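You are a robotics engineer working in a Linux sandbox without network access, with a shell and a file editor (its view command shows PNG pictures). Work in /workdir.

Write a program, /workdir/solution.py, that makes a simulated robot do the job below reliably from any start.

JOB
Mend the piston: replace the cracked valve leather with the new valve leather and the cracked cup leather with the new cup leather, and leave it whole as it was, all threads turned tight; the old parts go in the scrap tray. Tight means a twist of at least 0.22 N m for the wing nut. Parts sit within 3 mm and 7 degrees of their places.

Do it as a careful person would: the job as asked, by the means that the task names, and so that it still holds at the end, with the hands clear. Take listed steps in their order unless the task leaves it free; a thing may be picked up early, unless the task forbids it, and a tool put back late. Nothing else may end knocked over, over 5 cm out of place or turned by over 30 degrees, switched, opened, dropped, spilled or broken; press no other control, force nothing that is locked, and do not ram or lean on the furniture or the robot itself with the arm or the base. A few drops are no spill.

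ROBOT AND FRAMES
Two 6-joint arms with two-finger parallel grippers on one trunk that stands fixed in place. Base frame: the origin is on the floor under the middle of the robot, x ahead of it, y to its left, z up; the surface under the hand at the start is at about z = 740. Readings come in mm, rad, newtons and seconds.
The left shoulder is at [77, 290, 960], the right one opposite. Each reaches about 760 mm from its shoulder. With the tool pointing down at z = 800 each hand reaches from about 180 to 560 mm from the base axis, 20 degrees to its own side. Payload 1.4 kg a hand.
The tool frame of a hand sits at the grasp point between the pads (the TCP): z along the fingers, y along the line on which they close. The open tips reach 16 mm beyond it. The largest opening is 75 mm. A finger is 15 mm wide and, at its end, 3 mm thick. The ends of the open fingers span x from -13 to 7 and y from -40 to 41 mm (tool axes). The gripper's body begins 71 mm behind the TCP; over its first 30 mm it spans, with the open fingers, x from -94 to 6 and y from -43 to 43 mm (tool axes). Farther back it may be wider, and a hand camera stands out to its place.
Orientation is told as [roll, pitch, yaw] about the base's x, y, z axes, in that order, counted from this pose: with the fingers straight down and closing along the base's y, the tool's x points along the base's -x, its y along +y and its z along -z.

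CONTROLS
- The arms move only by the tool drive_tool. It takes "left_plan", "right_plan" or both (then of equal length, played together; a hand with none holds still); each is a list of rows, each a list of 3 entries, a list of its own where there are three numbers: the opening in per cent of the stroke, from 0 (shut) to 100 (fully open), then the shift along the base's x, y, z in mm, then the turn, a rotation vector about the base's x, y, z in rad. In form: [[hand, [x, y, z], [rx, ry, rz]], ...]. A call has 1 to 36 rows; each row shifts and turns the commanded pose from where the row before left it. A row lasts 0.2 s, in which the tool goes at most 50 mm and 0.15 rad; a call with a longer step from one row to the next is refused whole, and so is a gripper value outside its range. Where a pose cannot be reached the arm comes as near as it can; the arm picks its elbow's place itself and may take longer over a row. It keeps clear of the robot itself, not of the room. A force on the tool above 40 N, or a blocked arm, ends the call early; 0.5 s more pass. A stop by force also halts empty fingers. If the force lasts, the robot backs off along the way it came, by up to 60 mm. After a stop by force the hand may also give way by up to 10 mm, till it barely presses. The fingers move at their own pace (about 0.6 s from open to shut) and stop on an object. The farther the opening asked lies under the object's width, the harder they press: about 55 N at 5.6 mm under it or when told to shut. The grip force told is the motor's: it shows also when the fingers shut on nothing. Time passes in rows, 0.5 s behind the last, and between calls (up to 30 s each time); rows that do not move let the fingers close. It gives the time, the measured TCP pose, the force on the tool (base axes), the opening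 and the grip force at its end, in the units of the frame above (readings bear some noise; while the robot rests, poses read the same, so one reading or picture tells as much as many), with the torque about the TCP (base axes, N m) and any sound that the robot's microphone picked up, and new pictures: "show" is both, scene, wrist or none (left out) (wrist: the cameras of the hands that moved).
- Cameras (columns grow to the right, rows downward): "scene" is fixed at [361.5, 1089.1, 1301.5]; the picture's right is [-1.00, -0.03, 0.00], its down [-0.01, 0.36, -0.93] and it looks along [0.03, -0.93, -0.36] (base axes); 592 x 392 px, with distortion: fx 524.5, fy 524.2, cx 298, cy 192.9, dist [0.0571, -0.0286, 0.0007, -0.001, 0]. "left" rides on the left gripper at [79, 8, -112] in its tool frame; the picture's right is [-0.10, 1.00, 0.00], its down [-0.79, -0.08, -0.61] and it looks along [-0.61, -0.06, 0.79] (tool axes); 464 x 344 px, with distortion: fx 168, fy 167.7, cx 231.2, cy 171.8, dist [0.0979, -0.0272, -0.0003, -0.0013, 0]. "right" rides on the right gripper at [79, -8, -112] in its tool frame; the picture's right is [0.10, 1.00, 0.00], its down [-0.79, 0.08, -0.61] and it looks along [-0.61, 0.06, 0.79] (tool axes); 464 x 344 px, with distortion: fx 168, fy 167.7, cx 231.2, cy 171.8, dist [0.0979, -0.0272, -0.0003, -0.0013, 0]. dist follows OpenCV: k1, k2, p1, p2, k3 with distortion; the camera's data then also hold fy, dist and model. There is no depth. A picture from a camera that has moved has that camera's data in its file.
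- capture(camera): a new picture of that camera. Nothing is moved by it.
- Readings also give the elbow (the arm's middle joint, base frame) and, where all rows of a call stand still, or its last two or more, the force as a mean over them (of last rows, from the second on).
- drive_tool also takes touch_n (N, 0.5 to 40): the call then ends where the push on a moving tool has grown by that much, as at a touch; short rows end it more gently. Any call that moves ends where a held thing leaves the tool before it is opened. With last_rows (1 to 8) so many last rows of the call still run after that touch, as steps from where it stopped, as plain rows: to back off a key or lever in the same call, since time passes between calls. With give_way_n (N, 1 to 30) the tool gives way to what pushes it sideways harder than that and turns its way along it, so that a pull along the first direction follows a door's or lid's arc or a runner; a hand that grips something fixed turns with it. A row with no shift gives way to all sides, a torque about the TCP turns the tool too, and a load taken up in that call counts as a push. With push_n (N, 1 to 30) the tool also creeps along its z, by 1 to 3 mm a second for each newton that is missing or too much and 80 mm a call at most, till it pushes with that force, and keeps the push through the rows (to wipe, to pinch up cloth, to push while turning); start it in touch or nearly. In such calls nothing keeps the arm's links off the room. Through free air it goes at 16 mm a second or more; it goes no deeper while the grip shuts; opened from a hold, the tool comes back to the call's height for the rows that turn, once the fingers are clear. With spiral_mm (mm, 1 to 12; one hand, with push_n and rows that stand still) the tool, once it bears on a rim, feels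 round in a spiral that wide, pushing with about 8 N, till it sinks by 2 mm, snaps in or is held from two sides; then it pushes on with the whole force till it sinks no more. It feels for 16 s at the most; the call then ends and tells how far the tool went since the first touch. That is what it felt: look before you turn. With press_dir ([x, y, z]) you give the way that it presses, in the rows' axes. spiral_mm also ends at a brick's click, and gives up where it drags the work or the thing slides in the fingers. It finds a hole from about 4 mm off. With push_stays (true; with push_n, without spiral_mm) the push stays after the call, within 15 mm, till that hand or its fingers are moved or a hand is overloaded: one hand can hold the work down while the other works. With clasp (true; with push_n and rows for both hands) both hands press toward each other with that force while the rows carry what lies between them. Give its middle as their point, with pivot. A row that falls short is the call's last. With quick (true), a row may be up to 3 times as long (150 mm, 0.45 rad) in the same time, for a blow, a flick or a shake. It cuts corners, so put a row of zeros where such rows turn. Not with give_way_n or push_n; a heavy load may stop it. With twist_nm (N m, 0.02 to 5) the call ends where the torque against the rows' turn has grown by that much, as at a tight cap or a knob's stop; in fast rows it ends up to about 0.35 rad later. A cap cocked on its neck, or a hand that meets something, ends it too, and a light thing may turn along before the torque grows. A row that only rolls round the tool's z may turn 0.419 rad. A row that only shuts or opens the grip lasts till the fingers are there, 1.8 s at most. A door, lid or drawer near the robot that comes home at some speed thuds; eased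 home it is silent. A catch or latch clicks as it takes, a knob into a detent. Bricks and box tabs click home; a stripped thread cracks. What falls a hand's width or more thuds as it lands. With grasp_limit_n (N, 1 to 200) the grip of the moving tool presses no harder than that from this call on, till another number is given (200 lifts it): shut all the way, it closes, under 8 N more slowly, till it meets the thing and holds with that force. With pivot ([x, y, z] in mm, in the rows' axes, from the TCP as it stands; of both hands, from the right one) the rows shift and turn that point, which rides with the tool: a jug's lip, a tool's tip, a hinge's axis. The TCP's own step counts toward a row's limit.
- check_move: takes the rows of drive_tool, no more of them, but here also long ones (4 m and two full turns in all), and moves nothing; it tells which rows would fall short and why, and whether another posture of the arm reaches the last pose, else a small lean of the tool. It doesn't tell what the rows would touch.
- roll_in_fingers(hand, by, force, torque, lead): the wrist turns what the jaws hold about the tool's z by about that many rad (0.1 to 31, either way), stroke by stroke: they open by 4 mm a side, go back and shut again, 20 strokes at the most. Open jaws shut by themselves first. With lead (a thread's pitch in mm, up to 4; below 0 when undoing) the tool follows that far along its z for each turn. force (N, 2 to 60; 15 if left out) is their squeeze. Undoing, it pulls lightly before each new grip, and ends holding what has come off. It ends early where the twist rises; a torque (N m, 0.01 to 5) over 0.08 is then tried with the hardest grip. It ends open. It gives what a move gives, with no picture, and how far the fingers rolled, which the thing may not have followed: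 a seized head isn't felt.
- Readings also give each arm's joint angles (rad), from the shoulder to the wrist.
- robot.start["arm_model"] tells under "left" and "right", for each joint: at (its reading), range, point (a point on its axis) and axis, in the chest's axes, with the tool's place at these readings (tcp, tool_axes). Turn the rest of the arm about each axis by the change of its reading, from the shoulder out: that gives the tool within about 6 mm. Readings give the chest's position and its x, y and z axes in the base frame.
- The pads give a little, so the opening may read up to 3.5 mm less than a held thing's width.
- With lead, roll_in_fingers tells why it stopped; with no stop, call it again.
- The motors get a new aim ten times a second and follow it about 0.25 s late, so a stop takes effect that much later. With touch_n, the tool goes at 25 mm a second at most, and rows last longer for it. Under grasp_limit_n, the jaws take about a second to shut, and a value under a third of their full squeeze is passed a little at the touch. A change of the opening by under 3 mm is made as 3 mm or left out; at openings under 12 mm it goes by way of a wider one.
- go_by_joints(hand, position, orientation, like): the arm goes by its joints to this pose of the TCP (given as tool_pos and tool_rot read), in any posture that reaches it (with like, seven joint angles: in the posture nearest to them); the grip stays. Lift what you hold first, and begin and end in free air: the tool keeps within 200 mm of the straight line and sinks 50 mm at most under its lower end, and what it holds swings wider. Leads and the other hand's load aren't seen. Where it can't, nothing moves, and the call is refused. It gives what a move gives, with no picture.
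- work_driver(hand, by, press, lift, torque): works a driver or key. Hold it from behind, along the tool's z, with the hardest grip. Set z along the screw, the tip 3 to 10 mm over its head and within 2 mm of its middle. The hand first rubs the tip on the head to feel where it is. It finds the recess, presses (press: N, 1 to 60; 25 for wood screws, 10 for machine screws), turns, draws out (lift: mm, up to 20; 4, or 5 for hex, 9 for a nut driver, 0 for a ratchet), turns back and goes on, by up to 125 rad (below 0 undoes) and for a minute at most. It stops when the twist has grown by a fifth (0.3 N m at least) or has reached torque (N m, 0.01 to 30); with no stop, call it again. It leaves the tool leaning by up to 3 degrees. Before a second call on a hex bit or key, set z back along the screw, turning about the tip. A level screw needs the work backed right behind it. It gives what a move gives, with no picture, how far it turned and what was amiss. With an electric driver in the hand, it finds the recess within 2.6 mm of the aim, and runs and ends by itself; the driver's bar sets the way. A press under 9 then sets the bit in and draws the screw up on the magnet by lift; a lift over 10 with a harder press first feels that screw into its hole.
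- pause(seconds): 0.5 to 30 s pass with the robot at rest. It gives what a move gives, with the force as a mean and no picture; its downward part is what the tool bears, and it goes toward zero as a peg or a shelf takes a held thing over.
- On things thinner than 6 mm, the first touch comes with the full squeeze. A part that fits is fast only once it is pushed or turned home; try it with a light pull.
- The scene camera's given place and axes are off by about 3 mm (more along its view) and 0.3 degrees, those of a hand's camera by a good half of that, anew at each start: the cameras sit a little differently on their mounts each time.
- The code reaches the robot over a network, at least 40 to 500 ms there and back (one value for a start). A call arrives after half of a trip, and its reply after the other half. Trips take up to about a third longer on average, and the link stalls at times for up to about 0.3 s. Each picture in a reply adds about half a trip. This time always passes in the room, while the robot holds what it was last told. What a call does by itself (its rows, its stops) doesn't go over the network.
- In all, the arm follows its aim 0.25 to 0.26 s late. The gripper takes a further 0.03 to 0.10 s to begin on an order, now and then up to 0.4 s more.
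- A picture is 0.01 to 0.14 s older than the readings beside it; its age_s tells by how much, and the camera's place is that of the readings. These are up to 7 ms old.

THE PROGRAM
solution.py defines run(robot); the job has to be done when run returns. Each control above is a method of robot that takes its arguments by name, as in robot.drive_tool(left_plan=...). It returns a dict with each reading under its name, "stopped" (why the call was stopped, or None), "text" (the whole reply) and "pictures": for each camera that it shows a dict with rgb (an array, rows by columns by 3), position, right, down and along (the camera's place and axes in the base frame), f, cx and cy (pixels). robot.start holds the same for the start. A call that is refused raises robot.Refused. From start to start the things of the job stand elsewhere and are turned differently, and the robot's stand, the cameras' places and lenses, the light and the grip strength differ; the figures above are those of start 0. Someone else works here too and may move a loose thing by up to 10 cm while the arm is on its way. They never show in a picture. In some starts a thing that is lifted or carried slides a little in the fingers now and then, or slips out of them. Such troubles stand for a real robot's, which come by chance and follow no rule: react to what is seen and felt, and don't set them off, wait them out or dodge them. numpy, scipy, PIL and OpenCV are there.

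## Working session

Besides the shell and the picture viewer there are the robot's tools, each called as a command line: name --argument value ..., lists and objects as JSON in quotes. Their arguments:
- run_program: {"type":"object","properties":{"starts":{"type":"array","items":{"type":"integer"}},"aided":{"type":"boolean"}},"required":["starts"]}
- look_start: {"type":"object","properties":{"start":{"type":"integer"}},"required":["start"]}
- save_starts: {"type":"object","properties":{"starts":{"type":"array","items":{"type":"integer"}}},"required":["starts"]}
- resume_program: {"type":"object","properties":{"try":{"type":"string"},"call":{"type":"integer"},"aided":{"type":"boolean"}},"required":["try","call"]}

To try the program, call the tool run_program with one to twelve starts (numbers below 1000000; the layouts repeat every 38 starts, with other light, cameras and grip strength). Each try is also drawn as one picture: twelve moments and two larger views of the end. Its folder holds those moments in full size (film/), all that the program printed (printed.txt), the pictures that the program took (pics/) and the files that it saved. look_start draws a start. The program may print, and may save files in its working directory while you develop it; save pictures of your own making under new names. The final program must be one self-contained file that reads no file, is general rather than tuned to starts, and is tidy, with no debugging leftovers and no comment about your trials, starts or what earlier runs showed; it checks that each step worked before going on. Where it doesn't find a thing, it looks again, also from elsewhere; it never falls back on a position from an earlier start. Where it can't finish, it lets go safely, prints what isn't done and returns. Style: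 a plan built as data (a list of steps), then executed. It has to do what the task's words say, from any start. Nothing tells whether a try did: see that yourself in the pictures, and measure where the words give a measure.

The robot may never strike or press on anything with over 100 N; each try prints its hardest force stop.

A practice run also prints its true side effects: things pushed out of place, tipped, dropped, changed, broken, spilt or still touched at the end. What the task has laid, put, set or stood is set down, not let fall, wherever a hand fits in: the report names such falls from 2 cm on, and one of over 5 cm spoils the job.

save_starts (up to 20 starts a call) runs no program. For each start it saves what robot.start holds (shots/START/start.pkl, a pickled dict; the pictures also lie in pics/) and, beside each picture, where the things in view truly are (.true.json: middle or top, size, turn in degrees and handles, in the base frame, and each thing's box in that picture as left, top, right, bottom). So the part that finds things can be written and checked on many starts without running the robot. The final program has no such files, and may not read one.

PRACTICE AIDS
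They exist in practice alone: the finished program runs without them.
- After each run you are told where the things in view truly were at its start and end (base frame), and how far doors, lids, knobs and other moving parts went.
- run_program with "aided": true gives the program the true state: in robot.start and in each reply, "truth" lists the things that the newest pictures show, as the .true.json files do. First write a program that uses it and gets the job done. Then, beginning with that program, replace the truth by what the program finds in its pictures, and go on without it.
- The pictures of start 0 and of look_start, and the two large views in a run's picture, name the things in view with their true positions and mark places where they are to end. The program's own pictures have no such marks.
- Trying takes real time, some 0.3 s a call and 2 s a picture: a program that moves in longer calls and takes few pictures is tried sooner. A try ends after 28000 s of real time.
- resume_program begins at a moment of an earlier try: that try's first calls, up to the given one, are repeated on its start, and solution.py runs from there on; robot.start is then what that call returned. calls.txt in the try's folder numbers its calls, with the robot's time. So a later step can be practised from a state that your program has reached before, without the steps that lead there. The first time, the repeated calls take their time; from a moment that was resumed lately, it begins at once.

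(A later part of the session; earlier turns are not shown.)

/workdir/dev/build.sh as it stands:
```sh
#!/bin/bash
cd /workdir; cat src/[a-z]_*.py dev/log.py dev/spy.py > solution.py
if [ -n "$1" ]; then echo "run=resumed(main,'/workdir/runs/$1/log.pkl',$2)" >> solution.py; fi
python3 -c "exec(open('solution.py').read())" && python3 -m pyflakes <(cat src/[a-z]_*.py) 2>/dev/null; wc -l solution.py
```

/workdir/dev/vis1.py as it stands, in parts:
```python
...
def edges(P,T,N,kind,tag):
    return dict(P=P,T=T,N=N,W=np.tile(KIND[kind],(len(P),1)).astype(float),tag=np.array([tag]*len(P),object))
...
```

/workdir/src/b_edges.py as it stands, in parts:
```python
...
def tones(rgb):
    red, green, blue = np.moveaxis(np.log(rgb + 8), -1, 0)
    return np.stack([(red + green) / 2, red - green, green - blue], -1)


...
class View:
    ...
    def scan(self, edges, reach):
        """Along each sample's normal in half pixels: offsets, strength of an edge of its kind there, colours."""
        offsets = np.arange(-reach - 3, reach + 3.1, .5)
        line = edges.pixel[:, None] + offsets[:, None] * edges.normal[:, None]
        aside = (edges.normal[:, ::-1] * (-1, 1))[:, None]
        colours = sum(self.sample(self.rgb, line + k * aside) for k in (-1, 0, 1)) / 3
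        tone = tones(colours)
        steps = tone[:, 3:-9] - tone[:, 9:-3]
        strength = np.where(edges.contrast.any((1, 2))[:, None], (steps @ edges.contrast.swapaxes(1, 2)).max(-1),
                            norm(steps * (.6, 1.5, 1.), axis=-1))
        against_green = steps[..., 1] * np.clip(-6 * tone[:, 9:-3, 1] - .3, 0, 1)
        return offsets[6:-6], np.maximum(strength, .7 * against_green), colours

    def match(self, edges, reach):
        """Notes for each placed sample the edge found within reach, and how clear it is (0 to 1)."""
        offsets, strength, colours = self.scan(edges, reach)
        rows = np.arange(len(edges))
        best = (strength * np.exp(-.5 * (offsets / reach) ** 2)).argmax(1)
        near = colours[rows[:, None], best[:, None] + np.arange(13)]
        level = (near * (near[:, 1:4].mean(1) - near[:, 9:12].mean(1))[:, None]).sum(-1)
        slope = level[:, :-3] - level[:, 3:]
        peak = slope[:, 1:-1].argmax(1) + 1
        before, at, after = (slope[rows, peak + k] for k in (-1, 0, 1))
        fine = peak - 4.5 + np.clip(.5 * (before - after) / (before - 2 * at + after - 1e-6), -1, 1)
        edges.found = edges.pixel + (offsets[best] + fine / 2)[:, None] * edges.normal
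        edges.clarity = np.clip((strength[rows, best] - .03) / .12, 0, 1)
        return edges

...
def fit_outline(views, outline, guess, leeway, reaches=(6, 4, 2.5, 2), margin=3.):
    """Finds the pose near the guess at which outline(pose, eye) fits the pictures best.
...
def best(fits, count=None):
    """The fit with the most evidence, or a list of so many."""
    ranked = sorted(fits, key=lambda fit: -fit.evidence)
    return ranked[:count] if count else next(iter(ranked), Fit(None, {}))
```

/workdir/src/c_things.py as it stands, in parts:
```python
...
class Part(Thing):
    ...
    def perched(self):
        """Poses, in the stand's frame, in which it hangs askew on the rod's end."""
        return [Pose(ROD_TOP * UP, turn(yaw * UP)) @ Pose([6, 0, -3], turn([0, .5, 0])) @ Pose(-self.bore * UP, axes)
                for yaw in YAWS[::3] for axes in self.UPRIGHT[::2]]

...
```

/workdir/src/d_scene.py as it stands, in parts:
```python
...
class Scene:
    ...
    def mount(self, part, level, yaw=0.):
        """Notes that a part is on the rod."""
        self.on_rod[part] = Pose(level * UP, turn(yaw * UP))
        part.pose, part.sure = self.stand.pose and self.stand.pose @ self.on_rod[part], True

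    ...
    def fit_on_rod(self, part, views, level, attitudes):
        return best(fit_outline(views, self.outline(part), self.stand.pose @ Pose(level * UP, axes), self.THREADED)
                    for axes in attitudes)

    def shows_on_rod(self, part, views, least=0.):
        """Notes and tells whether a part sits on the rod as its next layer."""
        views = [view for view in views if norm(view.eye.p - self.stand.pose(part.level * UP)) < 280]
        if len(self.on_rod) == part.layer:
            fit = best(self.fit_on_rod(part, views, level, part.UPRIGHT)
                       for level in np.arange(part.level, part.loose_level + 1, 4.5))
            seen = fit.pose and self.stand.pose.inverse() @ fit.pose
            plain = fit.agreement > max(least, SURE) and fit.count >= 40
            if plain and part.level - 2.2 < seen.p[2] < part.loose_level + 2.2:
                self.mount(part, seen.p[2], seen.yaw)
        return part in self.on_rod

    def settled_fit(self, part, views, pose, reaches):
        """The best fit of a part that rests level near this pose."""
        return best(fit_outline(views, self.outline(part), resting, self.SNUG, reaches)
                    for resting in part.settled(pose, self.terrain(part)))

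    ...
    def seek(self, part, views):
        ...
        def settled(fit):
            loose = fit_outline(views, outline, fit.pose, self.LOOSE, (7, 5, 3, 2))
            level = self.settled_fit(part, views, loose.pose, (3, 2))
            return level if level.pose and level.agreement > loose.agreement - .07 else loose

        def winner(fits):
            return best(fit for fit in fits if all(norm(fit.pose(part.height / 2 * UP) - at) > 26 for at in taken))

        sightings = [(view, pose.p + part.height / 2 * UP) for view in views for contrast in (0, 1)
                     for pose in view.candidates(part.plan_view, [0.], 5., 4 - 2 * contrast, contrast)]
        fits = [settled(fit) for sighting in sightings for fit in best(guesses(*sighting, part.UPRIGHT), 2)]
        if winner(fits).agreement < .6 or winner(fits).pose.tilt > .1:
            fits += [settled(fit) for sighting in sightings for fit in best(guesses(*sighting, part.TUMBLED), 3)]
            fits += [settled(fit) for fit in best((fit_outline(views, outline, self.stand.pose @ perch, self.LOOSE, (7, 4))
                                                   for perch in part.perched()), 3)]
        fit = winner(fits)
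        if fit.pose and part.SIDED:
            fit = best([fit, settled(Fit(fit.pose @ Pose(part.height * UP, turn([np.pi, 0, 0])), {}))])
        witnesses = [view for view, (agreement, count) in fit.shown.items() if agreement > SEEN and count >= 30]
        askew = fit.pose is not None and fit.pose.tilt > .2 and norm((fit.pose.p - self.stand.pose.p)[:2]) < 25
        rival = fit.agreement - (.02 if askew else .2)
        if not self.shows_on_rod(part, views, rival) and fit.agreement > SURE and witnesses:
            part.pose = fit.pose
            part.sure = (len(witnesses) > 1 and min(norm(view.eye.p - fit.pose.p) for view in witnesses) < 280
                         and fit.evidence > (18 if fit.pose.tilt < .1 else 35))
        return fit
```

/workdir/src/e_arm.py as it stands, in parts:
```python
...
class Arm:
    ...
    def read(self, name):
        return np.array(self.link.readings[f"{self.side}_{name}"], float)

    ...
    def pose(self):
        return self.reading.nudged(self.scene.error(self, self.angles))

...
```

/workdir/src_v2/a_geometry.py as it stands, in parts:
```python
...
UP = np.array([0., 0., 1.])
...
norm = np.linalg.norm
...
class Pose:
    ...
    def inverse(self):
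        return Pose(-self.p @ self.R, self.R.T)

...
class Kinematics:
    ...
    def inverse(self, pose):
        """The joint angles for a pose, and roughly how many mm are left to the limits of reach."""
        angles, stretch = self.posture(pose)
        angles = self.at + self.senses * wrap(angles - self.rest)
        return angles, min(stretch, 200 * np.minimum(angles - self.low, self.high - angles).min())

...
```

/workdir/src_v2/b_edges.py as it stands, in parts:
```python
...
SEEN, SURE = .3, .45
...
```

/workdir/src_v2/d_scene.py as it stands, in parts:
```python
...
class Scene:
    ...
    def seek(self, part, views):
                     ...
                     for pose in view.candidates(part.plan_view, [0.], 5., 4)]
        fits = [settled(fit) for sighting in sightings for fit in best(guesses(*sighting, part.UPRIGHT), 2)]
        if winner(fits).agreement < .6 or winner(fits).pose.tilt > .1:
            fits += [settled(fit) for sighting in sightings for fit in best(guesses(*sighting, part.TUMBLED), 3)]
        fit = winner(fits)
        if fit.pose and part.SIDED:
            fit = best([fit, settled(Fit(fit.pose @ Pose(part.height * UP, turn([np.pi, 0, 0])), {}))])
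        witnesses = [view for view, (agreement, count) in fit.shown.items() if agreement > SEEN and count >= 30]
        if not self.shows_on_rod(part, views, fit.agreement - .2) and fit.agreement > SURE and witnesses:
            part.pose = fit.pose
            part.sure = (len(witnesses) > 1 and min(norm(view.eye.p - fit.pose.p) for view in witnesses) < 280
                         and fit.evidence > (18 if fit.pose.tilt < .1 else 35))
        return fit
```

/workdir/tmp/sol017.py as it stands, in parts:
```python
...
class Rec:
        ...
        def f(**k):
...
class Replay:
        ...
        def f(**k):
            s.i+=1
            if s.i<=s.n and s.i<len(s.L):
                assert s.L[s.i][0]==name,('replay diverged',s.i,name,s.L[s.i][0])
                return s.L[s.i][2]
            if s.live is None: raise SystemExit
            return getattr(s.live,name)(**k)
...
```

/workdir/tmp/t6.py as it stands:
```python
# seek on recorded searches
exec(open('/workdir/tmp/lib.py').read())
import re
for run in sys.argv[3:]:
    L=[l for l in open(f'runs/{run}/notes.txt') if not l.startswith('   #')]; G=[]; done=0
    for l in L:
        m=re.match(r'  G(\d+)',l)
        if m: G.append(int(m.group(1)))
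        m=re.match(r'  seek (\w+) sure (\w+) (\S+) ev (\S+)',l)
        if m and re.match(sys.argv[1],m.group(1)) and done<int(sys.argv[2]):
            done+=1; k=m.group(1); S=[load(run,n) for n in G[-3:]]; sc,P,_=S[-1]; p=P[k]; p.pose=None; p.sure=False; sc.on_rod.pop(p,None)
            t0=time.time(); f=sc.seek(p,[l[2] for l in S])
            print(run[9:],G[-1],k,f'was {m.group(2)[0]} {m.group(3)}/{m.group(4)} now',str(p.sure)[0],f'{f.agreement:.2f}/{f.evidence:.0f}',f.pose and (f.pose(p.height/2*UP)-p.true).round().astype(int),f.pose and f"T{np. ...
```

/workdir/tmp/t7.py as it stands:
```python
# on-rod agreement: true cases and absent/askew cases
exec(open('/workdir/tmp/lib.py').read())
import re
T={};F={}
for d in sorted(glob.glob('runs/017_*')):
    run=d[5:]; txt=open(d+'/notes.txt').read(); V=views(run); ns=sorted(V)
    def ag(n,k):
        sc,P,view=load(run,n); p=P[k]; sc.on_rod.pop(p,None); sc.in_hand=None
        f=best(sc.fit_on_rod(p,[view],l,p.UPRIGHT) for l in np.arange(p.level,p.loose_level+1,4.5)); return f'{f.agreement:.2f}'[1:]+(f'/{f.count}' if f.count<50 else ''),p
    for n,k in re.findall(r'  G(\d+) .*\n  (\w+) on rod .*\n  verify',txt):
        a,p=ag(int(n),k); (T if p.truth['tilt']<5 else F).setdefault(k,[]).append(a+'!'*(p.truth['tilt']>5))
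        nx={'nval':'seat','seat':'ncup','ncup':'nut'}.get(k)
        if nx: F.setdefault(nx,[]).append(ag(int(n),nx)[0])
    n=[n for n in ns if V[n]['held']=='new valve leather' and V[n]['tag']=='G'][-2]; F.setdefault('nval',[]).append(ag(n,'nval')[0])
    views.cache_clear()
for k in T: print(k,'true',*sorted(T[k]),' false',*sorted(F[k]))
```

View /workdir/tmp/m.png

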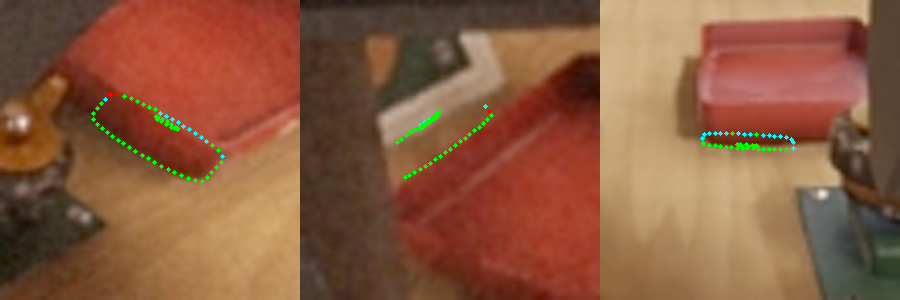

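```bash
cd /workdir && python3 - <<'E'
import sys; sys.path.insert(0,'dev'); from sub import *
cut('b','        tone = tones(colours)\n','\n    def match','''        inside, outside = tones(colours[:, 3:-9]), tones(colours[:, 9:-3])
        steps = inside - outside
        strength = np.where(edges.contrast.any((1, 2))[:, None], (steps @ edges.contrast.swapaxes(1, 2)).max(-1),
                            norm(steps * (.6, 1.5, 1.), axis=-1))
        against_green = steps[..., 1] * np.clip(-6 * outside[..., 1] - .3, 0, 1)
        red_for_yellow = (inside[..., 1] - inside[..., 2] > .3) & (edges.contrast[:, :1, 2] > 0)
        return offsets[6:-6], np.maximum(strength, .7 * against_green) * ~red_for_yellow, colours
''')
cut('d','    def shows_on_rod','    def settled_fit','''    def askew_fit(self, part, views):
        """The best fit of a part that hangs askew on the rod's end."""
        outline = self.outline(part)
        rough = [fit_outline(views, outline, self.stand.pose @ perch, self.LOOSE, (7, 4)) for perch in part.perched()]
        fits = [fit_outline(views, outline, fit.pose, self.LOOSE) for fit in best(rough, 4)]
        return best(fit for fit in fits if fit.pose.tilt > .25)

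    def shows_on_rod(self, part, views, least=0.):
        """Notes and tells whether a part sits on the rod as its next layer."""
        views = [view for view in views if norm(view.eye.p - self.stand.pose(part.level * UP)) < 280]
        if len(self.on_rod) == part.layer:
            fit = best(self.fit_on_rod(part, views, level, part.UPRIGHT)
                       for level in np.arange(part.level, part.loose_level + 1, 4.5))
            seen = self.stand.pose.inverse() @ fit.pose
            if (fit.agreement > max(least, SURE) and part.level - 2.2 < seen.p[2] < part.loose_level + 2.2
                    and fit.agreement > self.askew_fit(part, views).agreement - .05):
                self.mount(part, seen.p[2], seen.yaw)
        return part in self.on_rod

''')
cut('d','            fits += [settled(fit) for fit in best((fit_outline(views','        fit = winner(fits)','''            fits += [fit for fit in [self.askew_fit(part, views)] if fit.pose]
''')
cut('d','        askew = fit.pose is not','and fit.agreement > SURE and witnesses','        if not self.shows_on_rod(part, views, fit.agreement - .2) ')
s=open('tmp/t7.py').read()
s=s.replace("(f'/{f.count}' if f.count<50 else '')","(f'/{sc.askew_fit(p,[view]).agreement*100:.0f}' if f.agreement>.4 else '')")
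open('tmp/t7.py','w').write(s)
E
python3 tmp/t7.py > tmp/o1 & (python3 tmp/t6.py '(ncup|nval|seat|o)' 6 017_start{14,19};  python3 tmp/t6.py nut 5 017_start9) > tmp/o2; wait; cat tmp/o1; sed 's/was //; s/now //; s/  */ /g' tmp/o2 | paste - - | expand -t 58
```

```text
nval true .71/33 .72/17 .72/19 .74/35 .75/35 .80/32 .80/41 .80/65 .84/16 .84/34 .86/54 .88/11  false .07 .08 .13 .15 .16 .16 .17 .19 .20 .21 .21 .25
seat true .55/21 .56/12 .58/19 .58/50 .59/22 .60/24 .60/38 .60/59 .62/23 .63/21 .64/12 .66/27  false .04 .04 .05 .06 .07 .07 .07 .09 .10 .13 .15 .16
ncup true .55/36 .61/29 .62/36 .62/46 .64/19 .64/26 .65/41 .67/33 .68/27 .70/28 .81/59  false .17 .17 .18 .18 .19 .21 .21 .21 .22 .25 .25 .26
nut true .57/55 .60/58 .63/47 .65/46 .65/51 .66/48 .70/43 .70/47 .72/47  false .18 .21 .23 .23 .23 .23 .23 .24 .24 .25 .27 .43/56! .51/57!
14 21 ncup F 0.39/14 F 0.50/24 [ 158 -390 -6] T27/16 6s   14 21 nval T 0.74/55 T 0.74/56 [0 1 0] T0/0 1s
14 27 ncup F 0.36/7 F 0.47/19 [ 160 -392 -6] T25/16 6s    14 33 ncup F 0.49/23 F 0.49/23 [ 308 -235 6] T51/16 9s
14 39 ncup F 0.41/9 F 0.43/10 [ 350 -504 25] T98/16 7s    14 45 ncup F 0.54/26 F 0.60/32 [ 272 -451 3] T38/16 5s
19 21 ncup F 0.55/39 F 0.66/41 [ 3 -2 -2] T13/13 4s       19 21 nval F 0.59/25 F 0.75/52 [1 1 0] T0/0 1s
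19 27 ncup F 0.47/22 T 0.64/69 [ 1 0 -1] T13/13 4s        19 27 nval F 0.45/7 F 0.68/24 [ -34 -295 -13] T26/0 4s
19 33 ncup F 0.56/36 F 0.72/59 [1 0 0] T14/13 7s          19 33 nval T 0.69/57 T 0.69/57 [1 1 0] T0/0 1s
9 280 nut F 0.20/-4 T 0.61/90 [0 0 0] T35/35 13s          9 286 nut F 0.31/2 T 0.62/88 [-1 2 -1] T32/35 12s
9 292 nut F 0.41/5 T 0.69/70 [0 0 0] T34/35 15s           9 298 nut F 0.41/12 F 0.69/38 [ 1 1 -2] T33/35 23s
9 304 nut F 0.55/10 F 0.63/31 [ 0 4 -3] T32/35 27s        
```

```bash
cd /workdir && python3 - <<'E'
import sys; sys.path.insert(0,'dev'); from sub import *
sub('d',"self.askew_fit(part, views).agreement - .05):","self.askew_fit(part, views).agreement):")
E
python3 tmp/plantest.py 6 35 0 14; dev/build.sh
```

```text
6 [485. -20.] r0.3 r45:3.0 r45:2.6 r45:1.4 r30:2.8 l60:1.8 r30:0.5 r45:2.2 r45:2.1 24s
35 [485.  30.] l0.3 l45:2.6 r60:2.7 l45:1.5 r45:3.2 l45:1.0 r45:0.5 l60:2.9 l45:2.1 25s
0 [435. -20.] r0.3 r30:2.6 r30:2.1 r30:1.6 r30:2.4 l30:1.2 r30:0.2 l30:1.7 r30:1.9 40s
14 [435. -20.] r0.3 r30:2.6 r30:2.1 r30:1.4 r30:2.4 l15:1.4 r30:0.2 r75:9.7>l45:2.0 r30:1.9 34s
1735 solution.py
```

run_program --starts '[4,9,19,35,6,10,12,20,24,28,32,37]' --aided true

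```text
start 4: the program ran to its end; ended at 909 s after 396 calls; force stops 0; side effects: none; picture: runs/022_start4/film.png
truly, at the start (base frame, mm): new valve leather middle [468.0, 140.0, 772.0], turned -82.0 degrees; new cup leather middle [549.0, 18.0, 755.0], turned -1.0 degrees; wing nut middle [485.0, -70.0, 808.0], turned -90.0 degrees; cracked cup leather middle [485.0, -70.0, 789.0], turned -90.0 degrees; scrap tray top [505.0, -255.0, 744.0], turned -90.0 degrees; peg board middle [510.0, 147.0, 759.0], turned -82.0 degrees; scrap tray middle [505.0, -255.0, 754.0], turned -90.0 degrees
truly, at the end (base frame, mm): new valve leather middle [485.0, -70.0, 772.0], turned -27.0 degrees; valve seat middle [485.0, -71.0, 783.0], turned -108.0 degrees; new cup leather middle [485.0, -71.0, 789.0], turned -54.0 degrees; wing nut middle [485.0, -70.0, 808.0], turned -97.0 degrees; cracked valve leather middle [491.0, -286.0, 746.0], turned -95.0 degrees; cracked cup leather middle [521.0, -225.0, 751.0], turned -86.0 degrees; scrap tray top [505.0, -255.0, 744.0], turned -90.0 degrees; scrap tray middle [505.0, -255.0, 754.0], turned -90.0 degrees; peg board middle [510.0, 147.0, 759.0], turned -82.0 degrees
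#325 turn the wing nut tight: the fingers did not close on the wing nut.
#396 The piston is mended.

start 9: the program ran to its end; ended at 835 s after 379 calls; force stops 0; side effects: none; picture: runs/022_start9/film.png
truly, at the start (base frame, mm): new valve leather middle [365.0, 136.0, 772.0], turned -85.0 degrees; valve seat middle [435.0, -70.0, 783.0], turned -90.0 degrees; new cup leather middle [530.0, -62.0, 747.0], turned 142.0 degrees; wing nut middle [435.0, -70.0, 808.0], turned -90.0 degrees; cracked valve leather middle [435.0, -70.0, 772.0], turned -90.0 degrees; cracked cup leather middle [435.0, -70.0, 789.0], turned -90.0 degrees; scrap tray top [455.0, -255.0, 744.0], turned -90.0 degrees; peg board middle [408.0, 140.0, 759.0], turned -85.0 degrees; scrap tray middle [455.0, -255.0, 754.0], turned -90.0 degrees
truly, at the end (base frame, mm): new valve leather middle [436.0, -70.0, 772.0], turned -88.0 degrees; valve seat middle [435.0, -70.0, 783.0], turned -96.0 degrees; new cup leather middle [436.0, -70.0, 789.0], turned 128.0 degrees; wing nut middle [435.0, -70.0, 808.0], turned -94.0 degrees; cracked valve leather middle [443.0, -226.0, 746.0], turned -129.0 degrees; cracked cup leather middle [472.0, -287.0, 751.0], turned -153.0 degrees; scrap tray top [455.0, -255.0, 744.0], turned -90.0 degrees; scrap tray middle [455.0, -255.0, 754.0], turned -90.0 degrees; peg board middle [408.0, 140.0, 759.0], turned -85.0 degrees
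#379 The piston is mended.

start 19: the program ran to its end; ended at 1011 s after 422 calls; force stops 0; side effects: none; picture: runs/022_start19/film.png
truly, at the start (base frame, mm): new valve leather middle [510.0, 103.0, 772.0], turned -104.0 degrees; valve seat middle [435.0, -120.0, 783.0], turned -90.0 degrees; new cup leather middle [567.0, -57.0, 754.0], turned 21.0 degrees; wing nut middle [435.0, -120.0, 808.0], turned -90.0 degrees; cracked valve leather middle [435.0, -120.0, 772.0], turned -90.0 degrees; cracked cup leather middle [435.0, -120.0, 789.0], turned -90.0 degrees; scrap tray top [455.0, -305.0, 744.0], turned -90.0 degrees; scrap tray middle [455.0, -305.0, 754.0], turned -90.0 degrees; peg board middle [551.0, 93.0, 759.0], turned -104.0 degrees
truly, at the end (base frame, mm): new valve leather middle [434.0, -120.0, 772.0], turned -119.0 degrees; valve seat middle [435.0, -121.0, 783.0], turned -87.0 degrees; new cup leather middle [435.0, -121.0, 789.0], turned 27.0 degrees; wing nut middle [435.0, -120.0, 808.0], turned -97.0 degrees; cracked valve leather middle [441.0, -336.0, 746.0], turned -104.0 degrees; cracked cup leather middle [470.0, -276.0, 751.0], turned -90.0 degrees; scrap tray top [455.0, -305.0, 744.0], turned -90.0 degrees; scrap tray middle [455.0, -305.0, 754.0], turned -90.0 degrees
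#135 take off the wing nut: the wing nut slipped out of the fingers.
#422 The piston is mended.

start 35: the program ran to its end; ended at 923 s after 391 calls; force stops 0; side effects: none; picture: runs/022_start35/film.png
truly, at the start (base frame, mm): new valve leather middle [414.0, 211.0, 772.0], turned -76.0 degrees; valve seat middle [485.0, 30.0, 783.0], turned -90.0 degrees; new cup leather middle [580.0, 31.0, 747.0], turned -79.0 degrees; wing nut middle [485.0, 30.0, 808.0], turned -90.0 degrees; cracked valve leather middle [485.0, 30.0, 772.0], turned -90.0 degrees; cracked cup leather middle [485.0, 30.0, 789.0], turned -90.0 degrees; scrap tray top [505.0, -155.0, 744.0], turned -90.0 degrees; peg board middle [455.0, 221.0, 759.0], turned -76.0 degrees; scrap tray middle [505.0, -155.0, 754.0], turned -90.0 degrees
truly, at the end (base frame, mm): new valve leather middle [486.0, 30.0, 772.0], turned -87.0 degrees; valve seat middle [485.0, 30.0, 783.0], turned -83.0 degrees; new cup leather middle [485.0, 30.0, 789.0], turned -102.0 degrees; wing nut middle [485.0, 30.0, 808.0], turned -95.0 degrees; cracked valve leather middle [520.0, -185.0, 746.0], turned -152.0 degrees; cracked cup leather middle [494.0, -126.0, 751.0], turned -107.0 degrees; scrap tray top [505.0, -155.0, 744.0], turned -90.0 degrees; peg board middle [455.0, 221.0, 759.0], turned -76.0 degrees; scrap tray middle [505.0, -155.0, 754.0], turned -90.0 degrees
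#391 The piston is mended.

start 6: the program ran to its end; ended at 994 s after 392 calls; force stops 0; side effects: none; picture: runs/022_start6/film.png
truly, at the start (base frame, mm): new valve leather middle [562.0, 188.0, 772.0], turned -93.0 degrees; valve seat middle [485.0, -20.0, 783.0], turned -90.0 degrees; new cup leather middle [409.0, 14.0, 747.0], turned -164.0 degrees; wing nut middle [485.0, -20.0, 808.0], turned -90.0 degrees; cracked valve leather middle [485.0, -20.0, 772.0], turned -90.0 degrees; cracked cup leather middle [485.0, -20.0, 789.0], turned -90.0 degrees; scrap tray top [505.0, -205.0, 744.0], turned -90.0 degrees; scrap tray middle [505.0, -205.0, 754.0], turned -90.0 degrees
truly, at the end (base frame, mm): new valve leather middle [486.0, -20.0, 772.0], turned -128.0 degrees; valve seat middle [485.0, -20.0, 783.0], turned -93.0 degrees; new cup leather middle [485.0, -21.0, 789.0], turned -176.0 degrees; wing nut middle [485.0, -20.0, 808.0], turned -94.0 degrees; cracked valve leather middle [493.0, -236.0, 746.0], turned -109.0 degrees; cracked cup leather middle [524.0, -175.0, 751.0], turned -92.0 degrees; scrap tray top [505.0, -205.0, 744.0], turned -90.0 degrees; scrap tray middle [505.0, -205.0, 754.0], turned -90.0 degrees; peg board middle [604.0, 186.0, 759.0], turned -93.0 degrees
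#392 The piston is mended.

start 10: the program ran to its end; ended at 952 s after 405 calls; force stops 0; side effects: none; picture: runs/022_start10/film.png
truly, at the start (base frame, mm): new valve leather middle [513.0, 138.0, 772.0], turned -93.0 degrees; new cup leather middle [393.0, 138.0, 747.0], turned -149.0 degrees; wing nut middle [485.0, -70.0, 808.0], turned -90.0 degrees; cracked cup leather middle [485.0, -70.0, 789.0], turned -90.0 degrees; scrap tray top [505.0, -255.0, 744.0], turned -90.0 degrees; peg board middle [555.0, 136.0, 759.0], turned -93.0 degrees; scrap tray middle [505.0, -255.0, 754.0], turned -90.0 degrees
truly, at the end (base frame, mm): new valve leather middle [484.0, -71.0, 772.0], turned -87.0 degrees; valve seat middle [485.0, -71.0, 783.0], turned -83.0 degrees; new cup leather middle [485.0, -71.0, 789.0], turned -139.0 degrees; wing nut middle [485.0, -70.0, 808.0], turned -91.0 degrees; cracked valve leather middle [493.0, -287.0, 746.0], turned -59.0 degrees; cracked cup leather middle [520.0, -225.0, 751.0], turned -78.0 degrees; scrap tray top [505.0, -255.0, 744.0], turned -90.0 degrees; scrap tray middle [505.0, -255.0, 754.0], turned -90.0 degrees
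#405 The piston is mended.

start 12: the program ran to its end; ended at 1040 s after 454 calls; force stops 0; side effects: none; picture: runs/022_start12/film.png
truly, at the start (base frame, mm): new valve leather middle [318.0, 325.0, 772.0], turned -108.0 degrees; valve seat middle [435.0, 80.0, 783.0], turned -90.0 degrees; new cup leather middle [334.0, 92.0, 747.0], turned -69.0 degrees; wing nut middle [435.0, 80.0, 808.0], turned -90.0 degrees; cracked valve leather middle [435.0, 80.0, 772.0], turned -90.0 degrees; cracked cup leather middle [435.0, 80.0, 789.0], turned -90.0 degrees; scrap tray top [455.0, -105.0, 744.0], turned -90.0 degrees; peg board middle [359.0, 312.0, 759.0], turned -108.0 degrees; scrap tray middle [455.0, -105.0, 754.0], turned -90.0 degrees
truly, at the end (base frame, mm): new valve leather middle [435.0, 81.0, 772.0], turned -95.0 degrees; valve seat middle [435.0, 81.0, 783.0], turned -98.0 degrees; new cup leather middle [436.0, 80.0, 789.0], turned -53.0 degrees; wing nut middle [435.0, 80.0, 808.0], turned -100.0 degrees; cracked valve leather middle [442.0, -137.0, 746.0], turned -106.0 degrees; cracked cup leather middle [471.0, -76.0, 751.0], turned -107.0 degrees; scrap tray top [455.0, -105.0, 744.0], turned -90.0 degrees; peg board middle [359.0, 312.0, 759.0], turned -108.0 degrees; scrap tray middle [455.0, -105.0, 754.0], turned -90.0 degrees
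#454 The piston is mended.

start 20: the program ran to its end; ended at 860 s after 370 calls; force stops 0; side effects: none; picture: runs/022_start20/film.png
truly, at the start (base frame, mm): new valve leather middle [489.0, 158.0, 772.0], turned -108.0 degrees; valve seat middle [435.0, -70.0, 783.0], turned -90.0 degrees; new cup leather middle [410.0, 54.0, 753.0], turned 52.0 degrees; wing nut middle [435.0, -70.0, 808.0], turned -90.0 degrees; cracked valve leather middle [435.0, -70.0, 772.0], turned -90.0 degrees; cracked cup leather middle [435.0, -70.0, 789.0], turned -90.0 degrees; scrap tray top [455.0, -255.0, 744.0], turned -90.0 degrees; scrap tray middle [455.0, -255.0, 754.0], turned -90.0 degrees; peg board middle [530.0, 145.0, 759.0], turned -108.0 degrees
truly, at the end (base frame, mm): new valve leather middle [436.0, -70.0, 772.0], turned -92.0 degrees; valve seat middle [435.0, -70.0, 783.0], turned -64.0 degrees; new cup leather middle [435.0, -70.0, 789.0], turned 59.0 degrees; wing nut middle [435.0, -70.0, 808.0], turned -91.0 degrees; cracked valve leather middle [472.0, -225.0, 746.0], turned -90.0 degrees; cracked cup leather middle [443.0, -286.0, 751.0], turned -122.0 degrees; scrap tray top [455.0, -255.0, 744.0], turned -90.0 degrees; scrap tray middle [455.0, -255.0, 754.0], turned -90.0 degrees; peg board middle [530.0, 145.0, 759.0], turned -108.0 degrees
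#370 The piston is mended.

start 24: the program ran to its end; ended at 962 s after 381 calls; force stops 0; side effects: none; picture: runs/022_start24/film.png
truly, at the start (base frame, mm): new valve leather middle [561.0, 244.0, 772.0], turned -87.0 degrees; new cup leather middle [572.0, 104.0, 754.0], turned 84.0 degrees; wing nut middle [485.0, 30.0, 808.0], turned -90.0 degrees; cracked valve leather middle [485.0, 30.0, 772.0], turned -90.0 degrees; cracked cup leather middle [485.0, 30.0, 789.0], turned -90.0 degrees; scrap tray top [505.0, -155.0, 744.0], turned -90.0 degrees; scrap tray middle [505.0, -155.0, 754.0], turned -90.0 degrees; peg board middle [603.0, 246.0, 759.0], turned -87.0 degrees
truly, at the end (base frame, mm): new valve leather middle [485.0, 30.0, 772.0], turned -75.0 degrees; new cup leather middle [485.0, 30.0, 789.0], turned 90.0 degrees; wing nut middle [485.0, 30.0, 808.0], turned -91.0 degrees; cracked valve leather middle [492.0, -188.0, 746.0], turned -109.0 degrees; cracked cup leather middle [519.0, -124.0, 751.0], turned -107.0 degrees; scrap tray top [505.0, -155.0, 744.0], turned -90.0 degrees; scrap tray middle [505.0, -155.0, 754.0], turned -90.0 degrees; peg board middle [603.0, 246.0, 759.0], turned -87.0 degrees
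#381 The piston is mended.

start 28: the program ran to its end; ended at 1062 s after 406 calls; force stops 0; side effects: none; picture: runs/022_start28/film.png
truly, at the start (base frame, mm): new valve leather middle [336.0, 161.0, 772.0], turned -84.0 degrees; new cup leather middle [302.0, 46.0, 754.0], turned 68.0 degrees; wing nut middle [435.0, -20.0, 808.0], turned -90.0 degrees; cracked cup leather middle [435.0, -20.0, 789.0], turned -90.0 degrees; scrap tray top [455.0, -205.0, 744.0], turned -90.0 degrees; peg board middle [379.0, 165.0, 759.0], turned -84.0 degrees; scrap tray middle [455.0, -205.0, 754.0], turned -90.0 degrees; pump piston leaflet middle [697.0, -40.0, 873.0], turned -81.0 degrees
truly, at the end (base frame, mm): new valve leather middle [435.0, -20.0, 772.0], turned -118.0 degrees; valve seat middle [434.0, -20.0, 783.0], turned -82.0 degrees; new cup leather middle [434.0, -21.0, 789.0], turned 75.0 degrees; wing nut middle [435.0, -20.0, 808.0], turned -95.0 degrees; cracked valve leather middle [442.0, -237.0, 746.0], turned -86.0 degrees; cracked cup leather middle [471.0, -175.0, 751.0], turned -87.0 degrees; scrap tray top [455.0, -205.0, 744.0], turned -90.0 degrees; peg board middle [379.0, 165.0, 759.0], turned -84.0 degrees; scrap tray middle [455.0, -205.0, 754.0], turned -90.0 degrees
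#217 put the valve seat back: the valve seat is no longer where it was.
#406 The piston is mended.

start 32: the program ran to its end; ended at 901 s after 392 calls; force stops 0; side effects: none; picture: runs/022_start32/film.png
truly, at the start (base frame, mm): new valve leather middle [502.0, 186.0, 772.0], turned -96.0 degrees; valve seat middle [435.0, -20.0, 783.0], turned -90.0 degrees; new cup leather middle [527.0, 49.0, 755.0], turned -20.0 degrees; wing nut middle [435.0, -20.0, 808.0], turned -90.0 degrees; cracked valve leather middle [435.0, -20.0, 772.0], turned -90.0 degrees; cracked cup leather middle [435.0, -20.0, 789.0], turned -90.0 degrees; scrap tray top [455.0, -205.0, 744.0], turned -90.0 degrees; scrap tray middle [455.0, -205.0, 754.0], turned -90.0 degrees; peg board middle [544.0, 182.0, 759.0], turned -96.0 degrees
truly, at the end (base frame, mm): new valve leather middle [436.0, -20.0, 772.0], turned -119.0 degrees; valve seat middle [435.0, -20.0, 783.0], turned -76.0 degrees; new cup leather middle [436.0, -21.0, 789.0], turned -1.0 degrees; wing nut middle [435.0, -20.0, 808.0], turned -94.0 degrees; cracked valve leather middle [441.0, -237.0, 746.0], turned -117.0 degrees; cracked cup leather middle [469.0, -175.0, 751.0], turned -87.0 degrees; scrap tray top [455.0, -205.0, 744.0], turned -90.0 degrees; scrap tray middle [455.0, -205.0, 754.0], turned -90.0 degrees; peg board middle [544.0, 182.0, 759.0], turned -96.0 degrees
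#392 The piston is mended.

start 37: the program ran to its end; ended at 1036 s after 380 calls; force stops 0; side effects: none; picture: runs/022_start37/film.png
truly, at the start (base frame, mm): new valve leather middle [457.0, 171.0, 772.0], turned -95.0 degrees; valve seat middle [435.0, -70.0, 783.0], turned -90.0 degrees; new cup leather middle [524.0, -100.0, 747.0], turned -174.0 degrees; wing nut middle [435.0, -70.0, 808.0], turned -90.0 degrees; cracked valve leather middle [435.0, -70.0, 772.0], turned -90.0 degrees; cracked cup leather middle [435.0, -70.0, 789.0], turned -90.0 degrees; scrap tray top [455.0, -255.0, 744.0], turned -90.0 degrees; scrap tray middle [455.0, -255.0, 754.0], turned -90.0 degrees; peg board middle [499.0, 168.0, 759.0], turned -95.0 degrees
truly, at the end (base frame, mm): new valve leather middle [435.0, -70.0, 772.0], turned -119.0 degrees; valve seat middle [435.0, -71.0, 783.0], turned -98.0 degrees; new cup leather middle [435.0, -71.0, 789.0], turned 169.0 degrees; wing nut middle [435.0, -70.0, 808.0], turned -94.0 degrees; cracked valve leather middle [441.0, -287.0, 746.0], turned -88.0 degrees; cracked cup leather middle [470.0, -225.0, 751.0], turned -92.0 degrees; scrap tray top [455.0, -255.0, 744.0], turned -90.0 degrees; scrap tray middle [455.0, -255.0, 754.0], turned -90.0 degrees; peg board middle [499.0, 168.0, 759.0], turned -95.0 degrees
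#380 The piston is mended.
```

```bash
cd /workdir; ls; ls runs | tail -30; wc -l src/*; cat dev/build.sh
```

```text
dev
pics
runs
shots
solution.py
src
src_old
src_v1
src_v2
start0
tmp
016_start30
016_start8
017_start1
017_start14
017_start15
017_start19
017_start25
017_start27
017_start31
017_start35
017_start4
017_start5
017_start8
017_start9
018_start19
019_start19
020_start19
021_start19
022_start10
022_start12
022_start19
022_start20
022_start24
022_start28
022_start32
022_start35
022_start37
022_start4
022_start6
022_start9
  145 src/a_geometry.py
  283 src/b_edges.py
  197 src/c_things.py
  226 src/d_scene.py
  240 src/e_arm.py
  175 src/f_plan.py
  365 src/g_job.py
 1631 total
#!/bin/bash
cd /workdir; cat src/[a-z]_*.py dev/log.py dev/spy.py > solution.py
if [ -n "$1" ]; then echo "run=resumed(main,'/workdir/runs/$1/log.pkl',$2)" >> solution.py; fi
python3 -c "exec(open('solution.py').read())" && python3 -m pyflakes <(cat src/[a-z]_*.py) 2>/dev/null; wc -l solution.py
```

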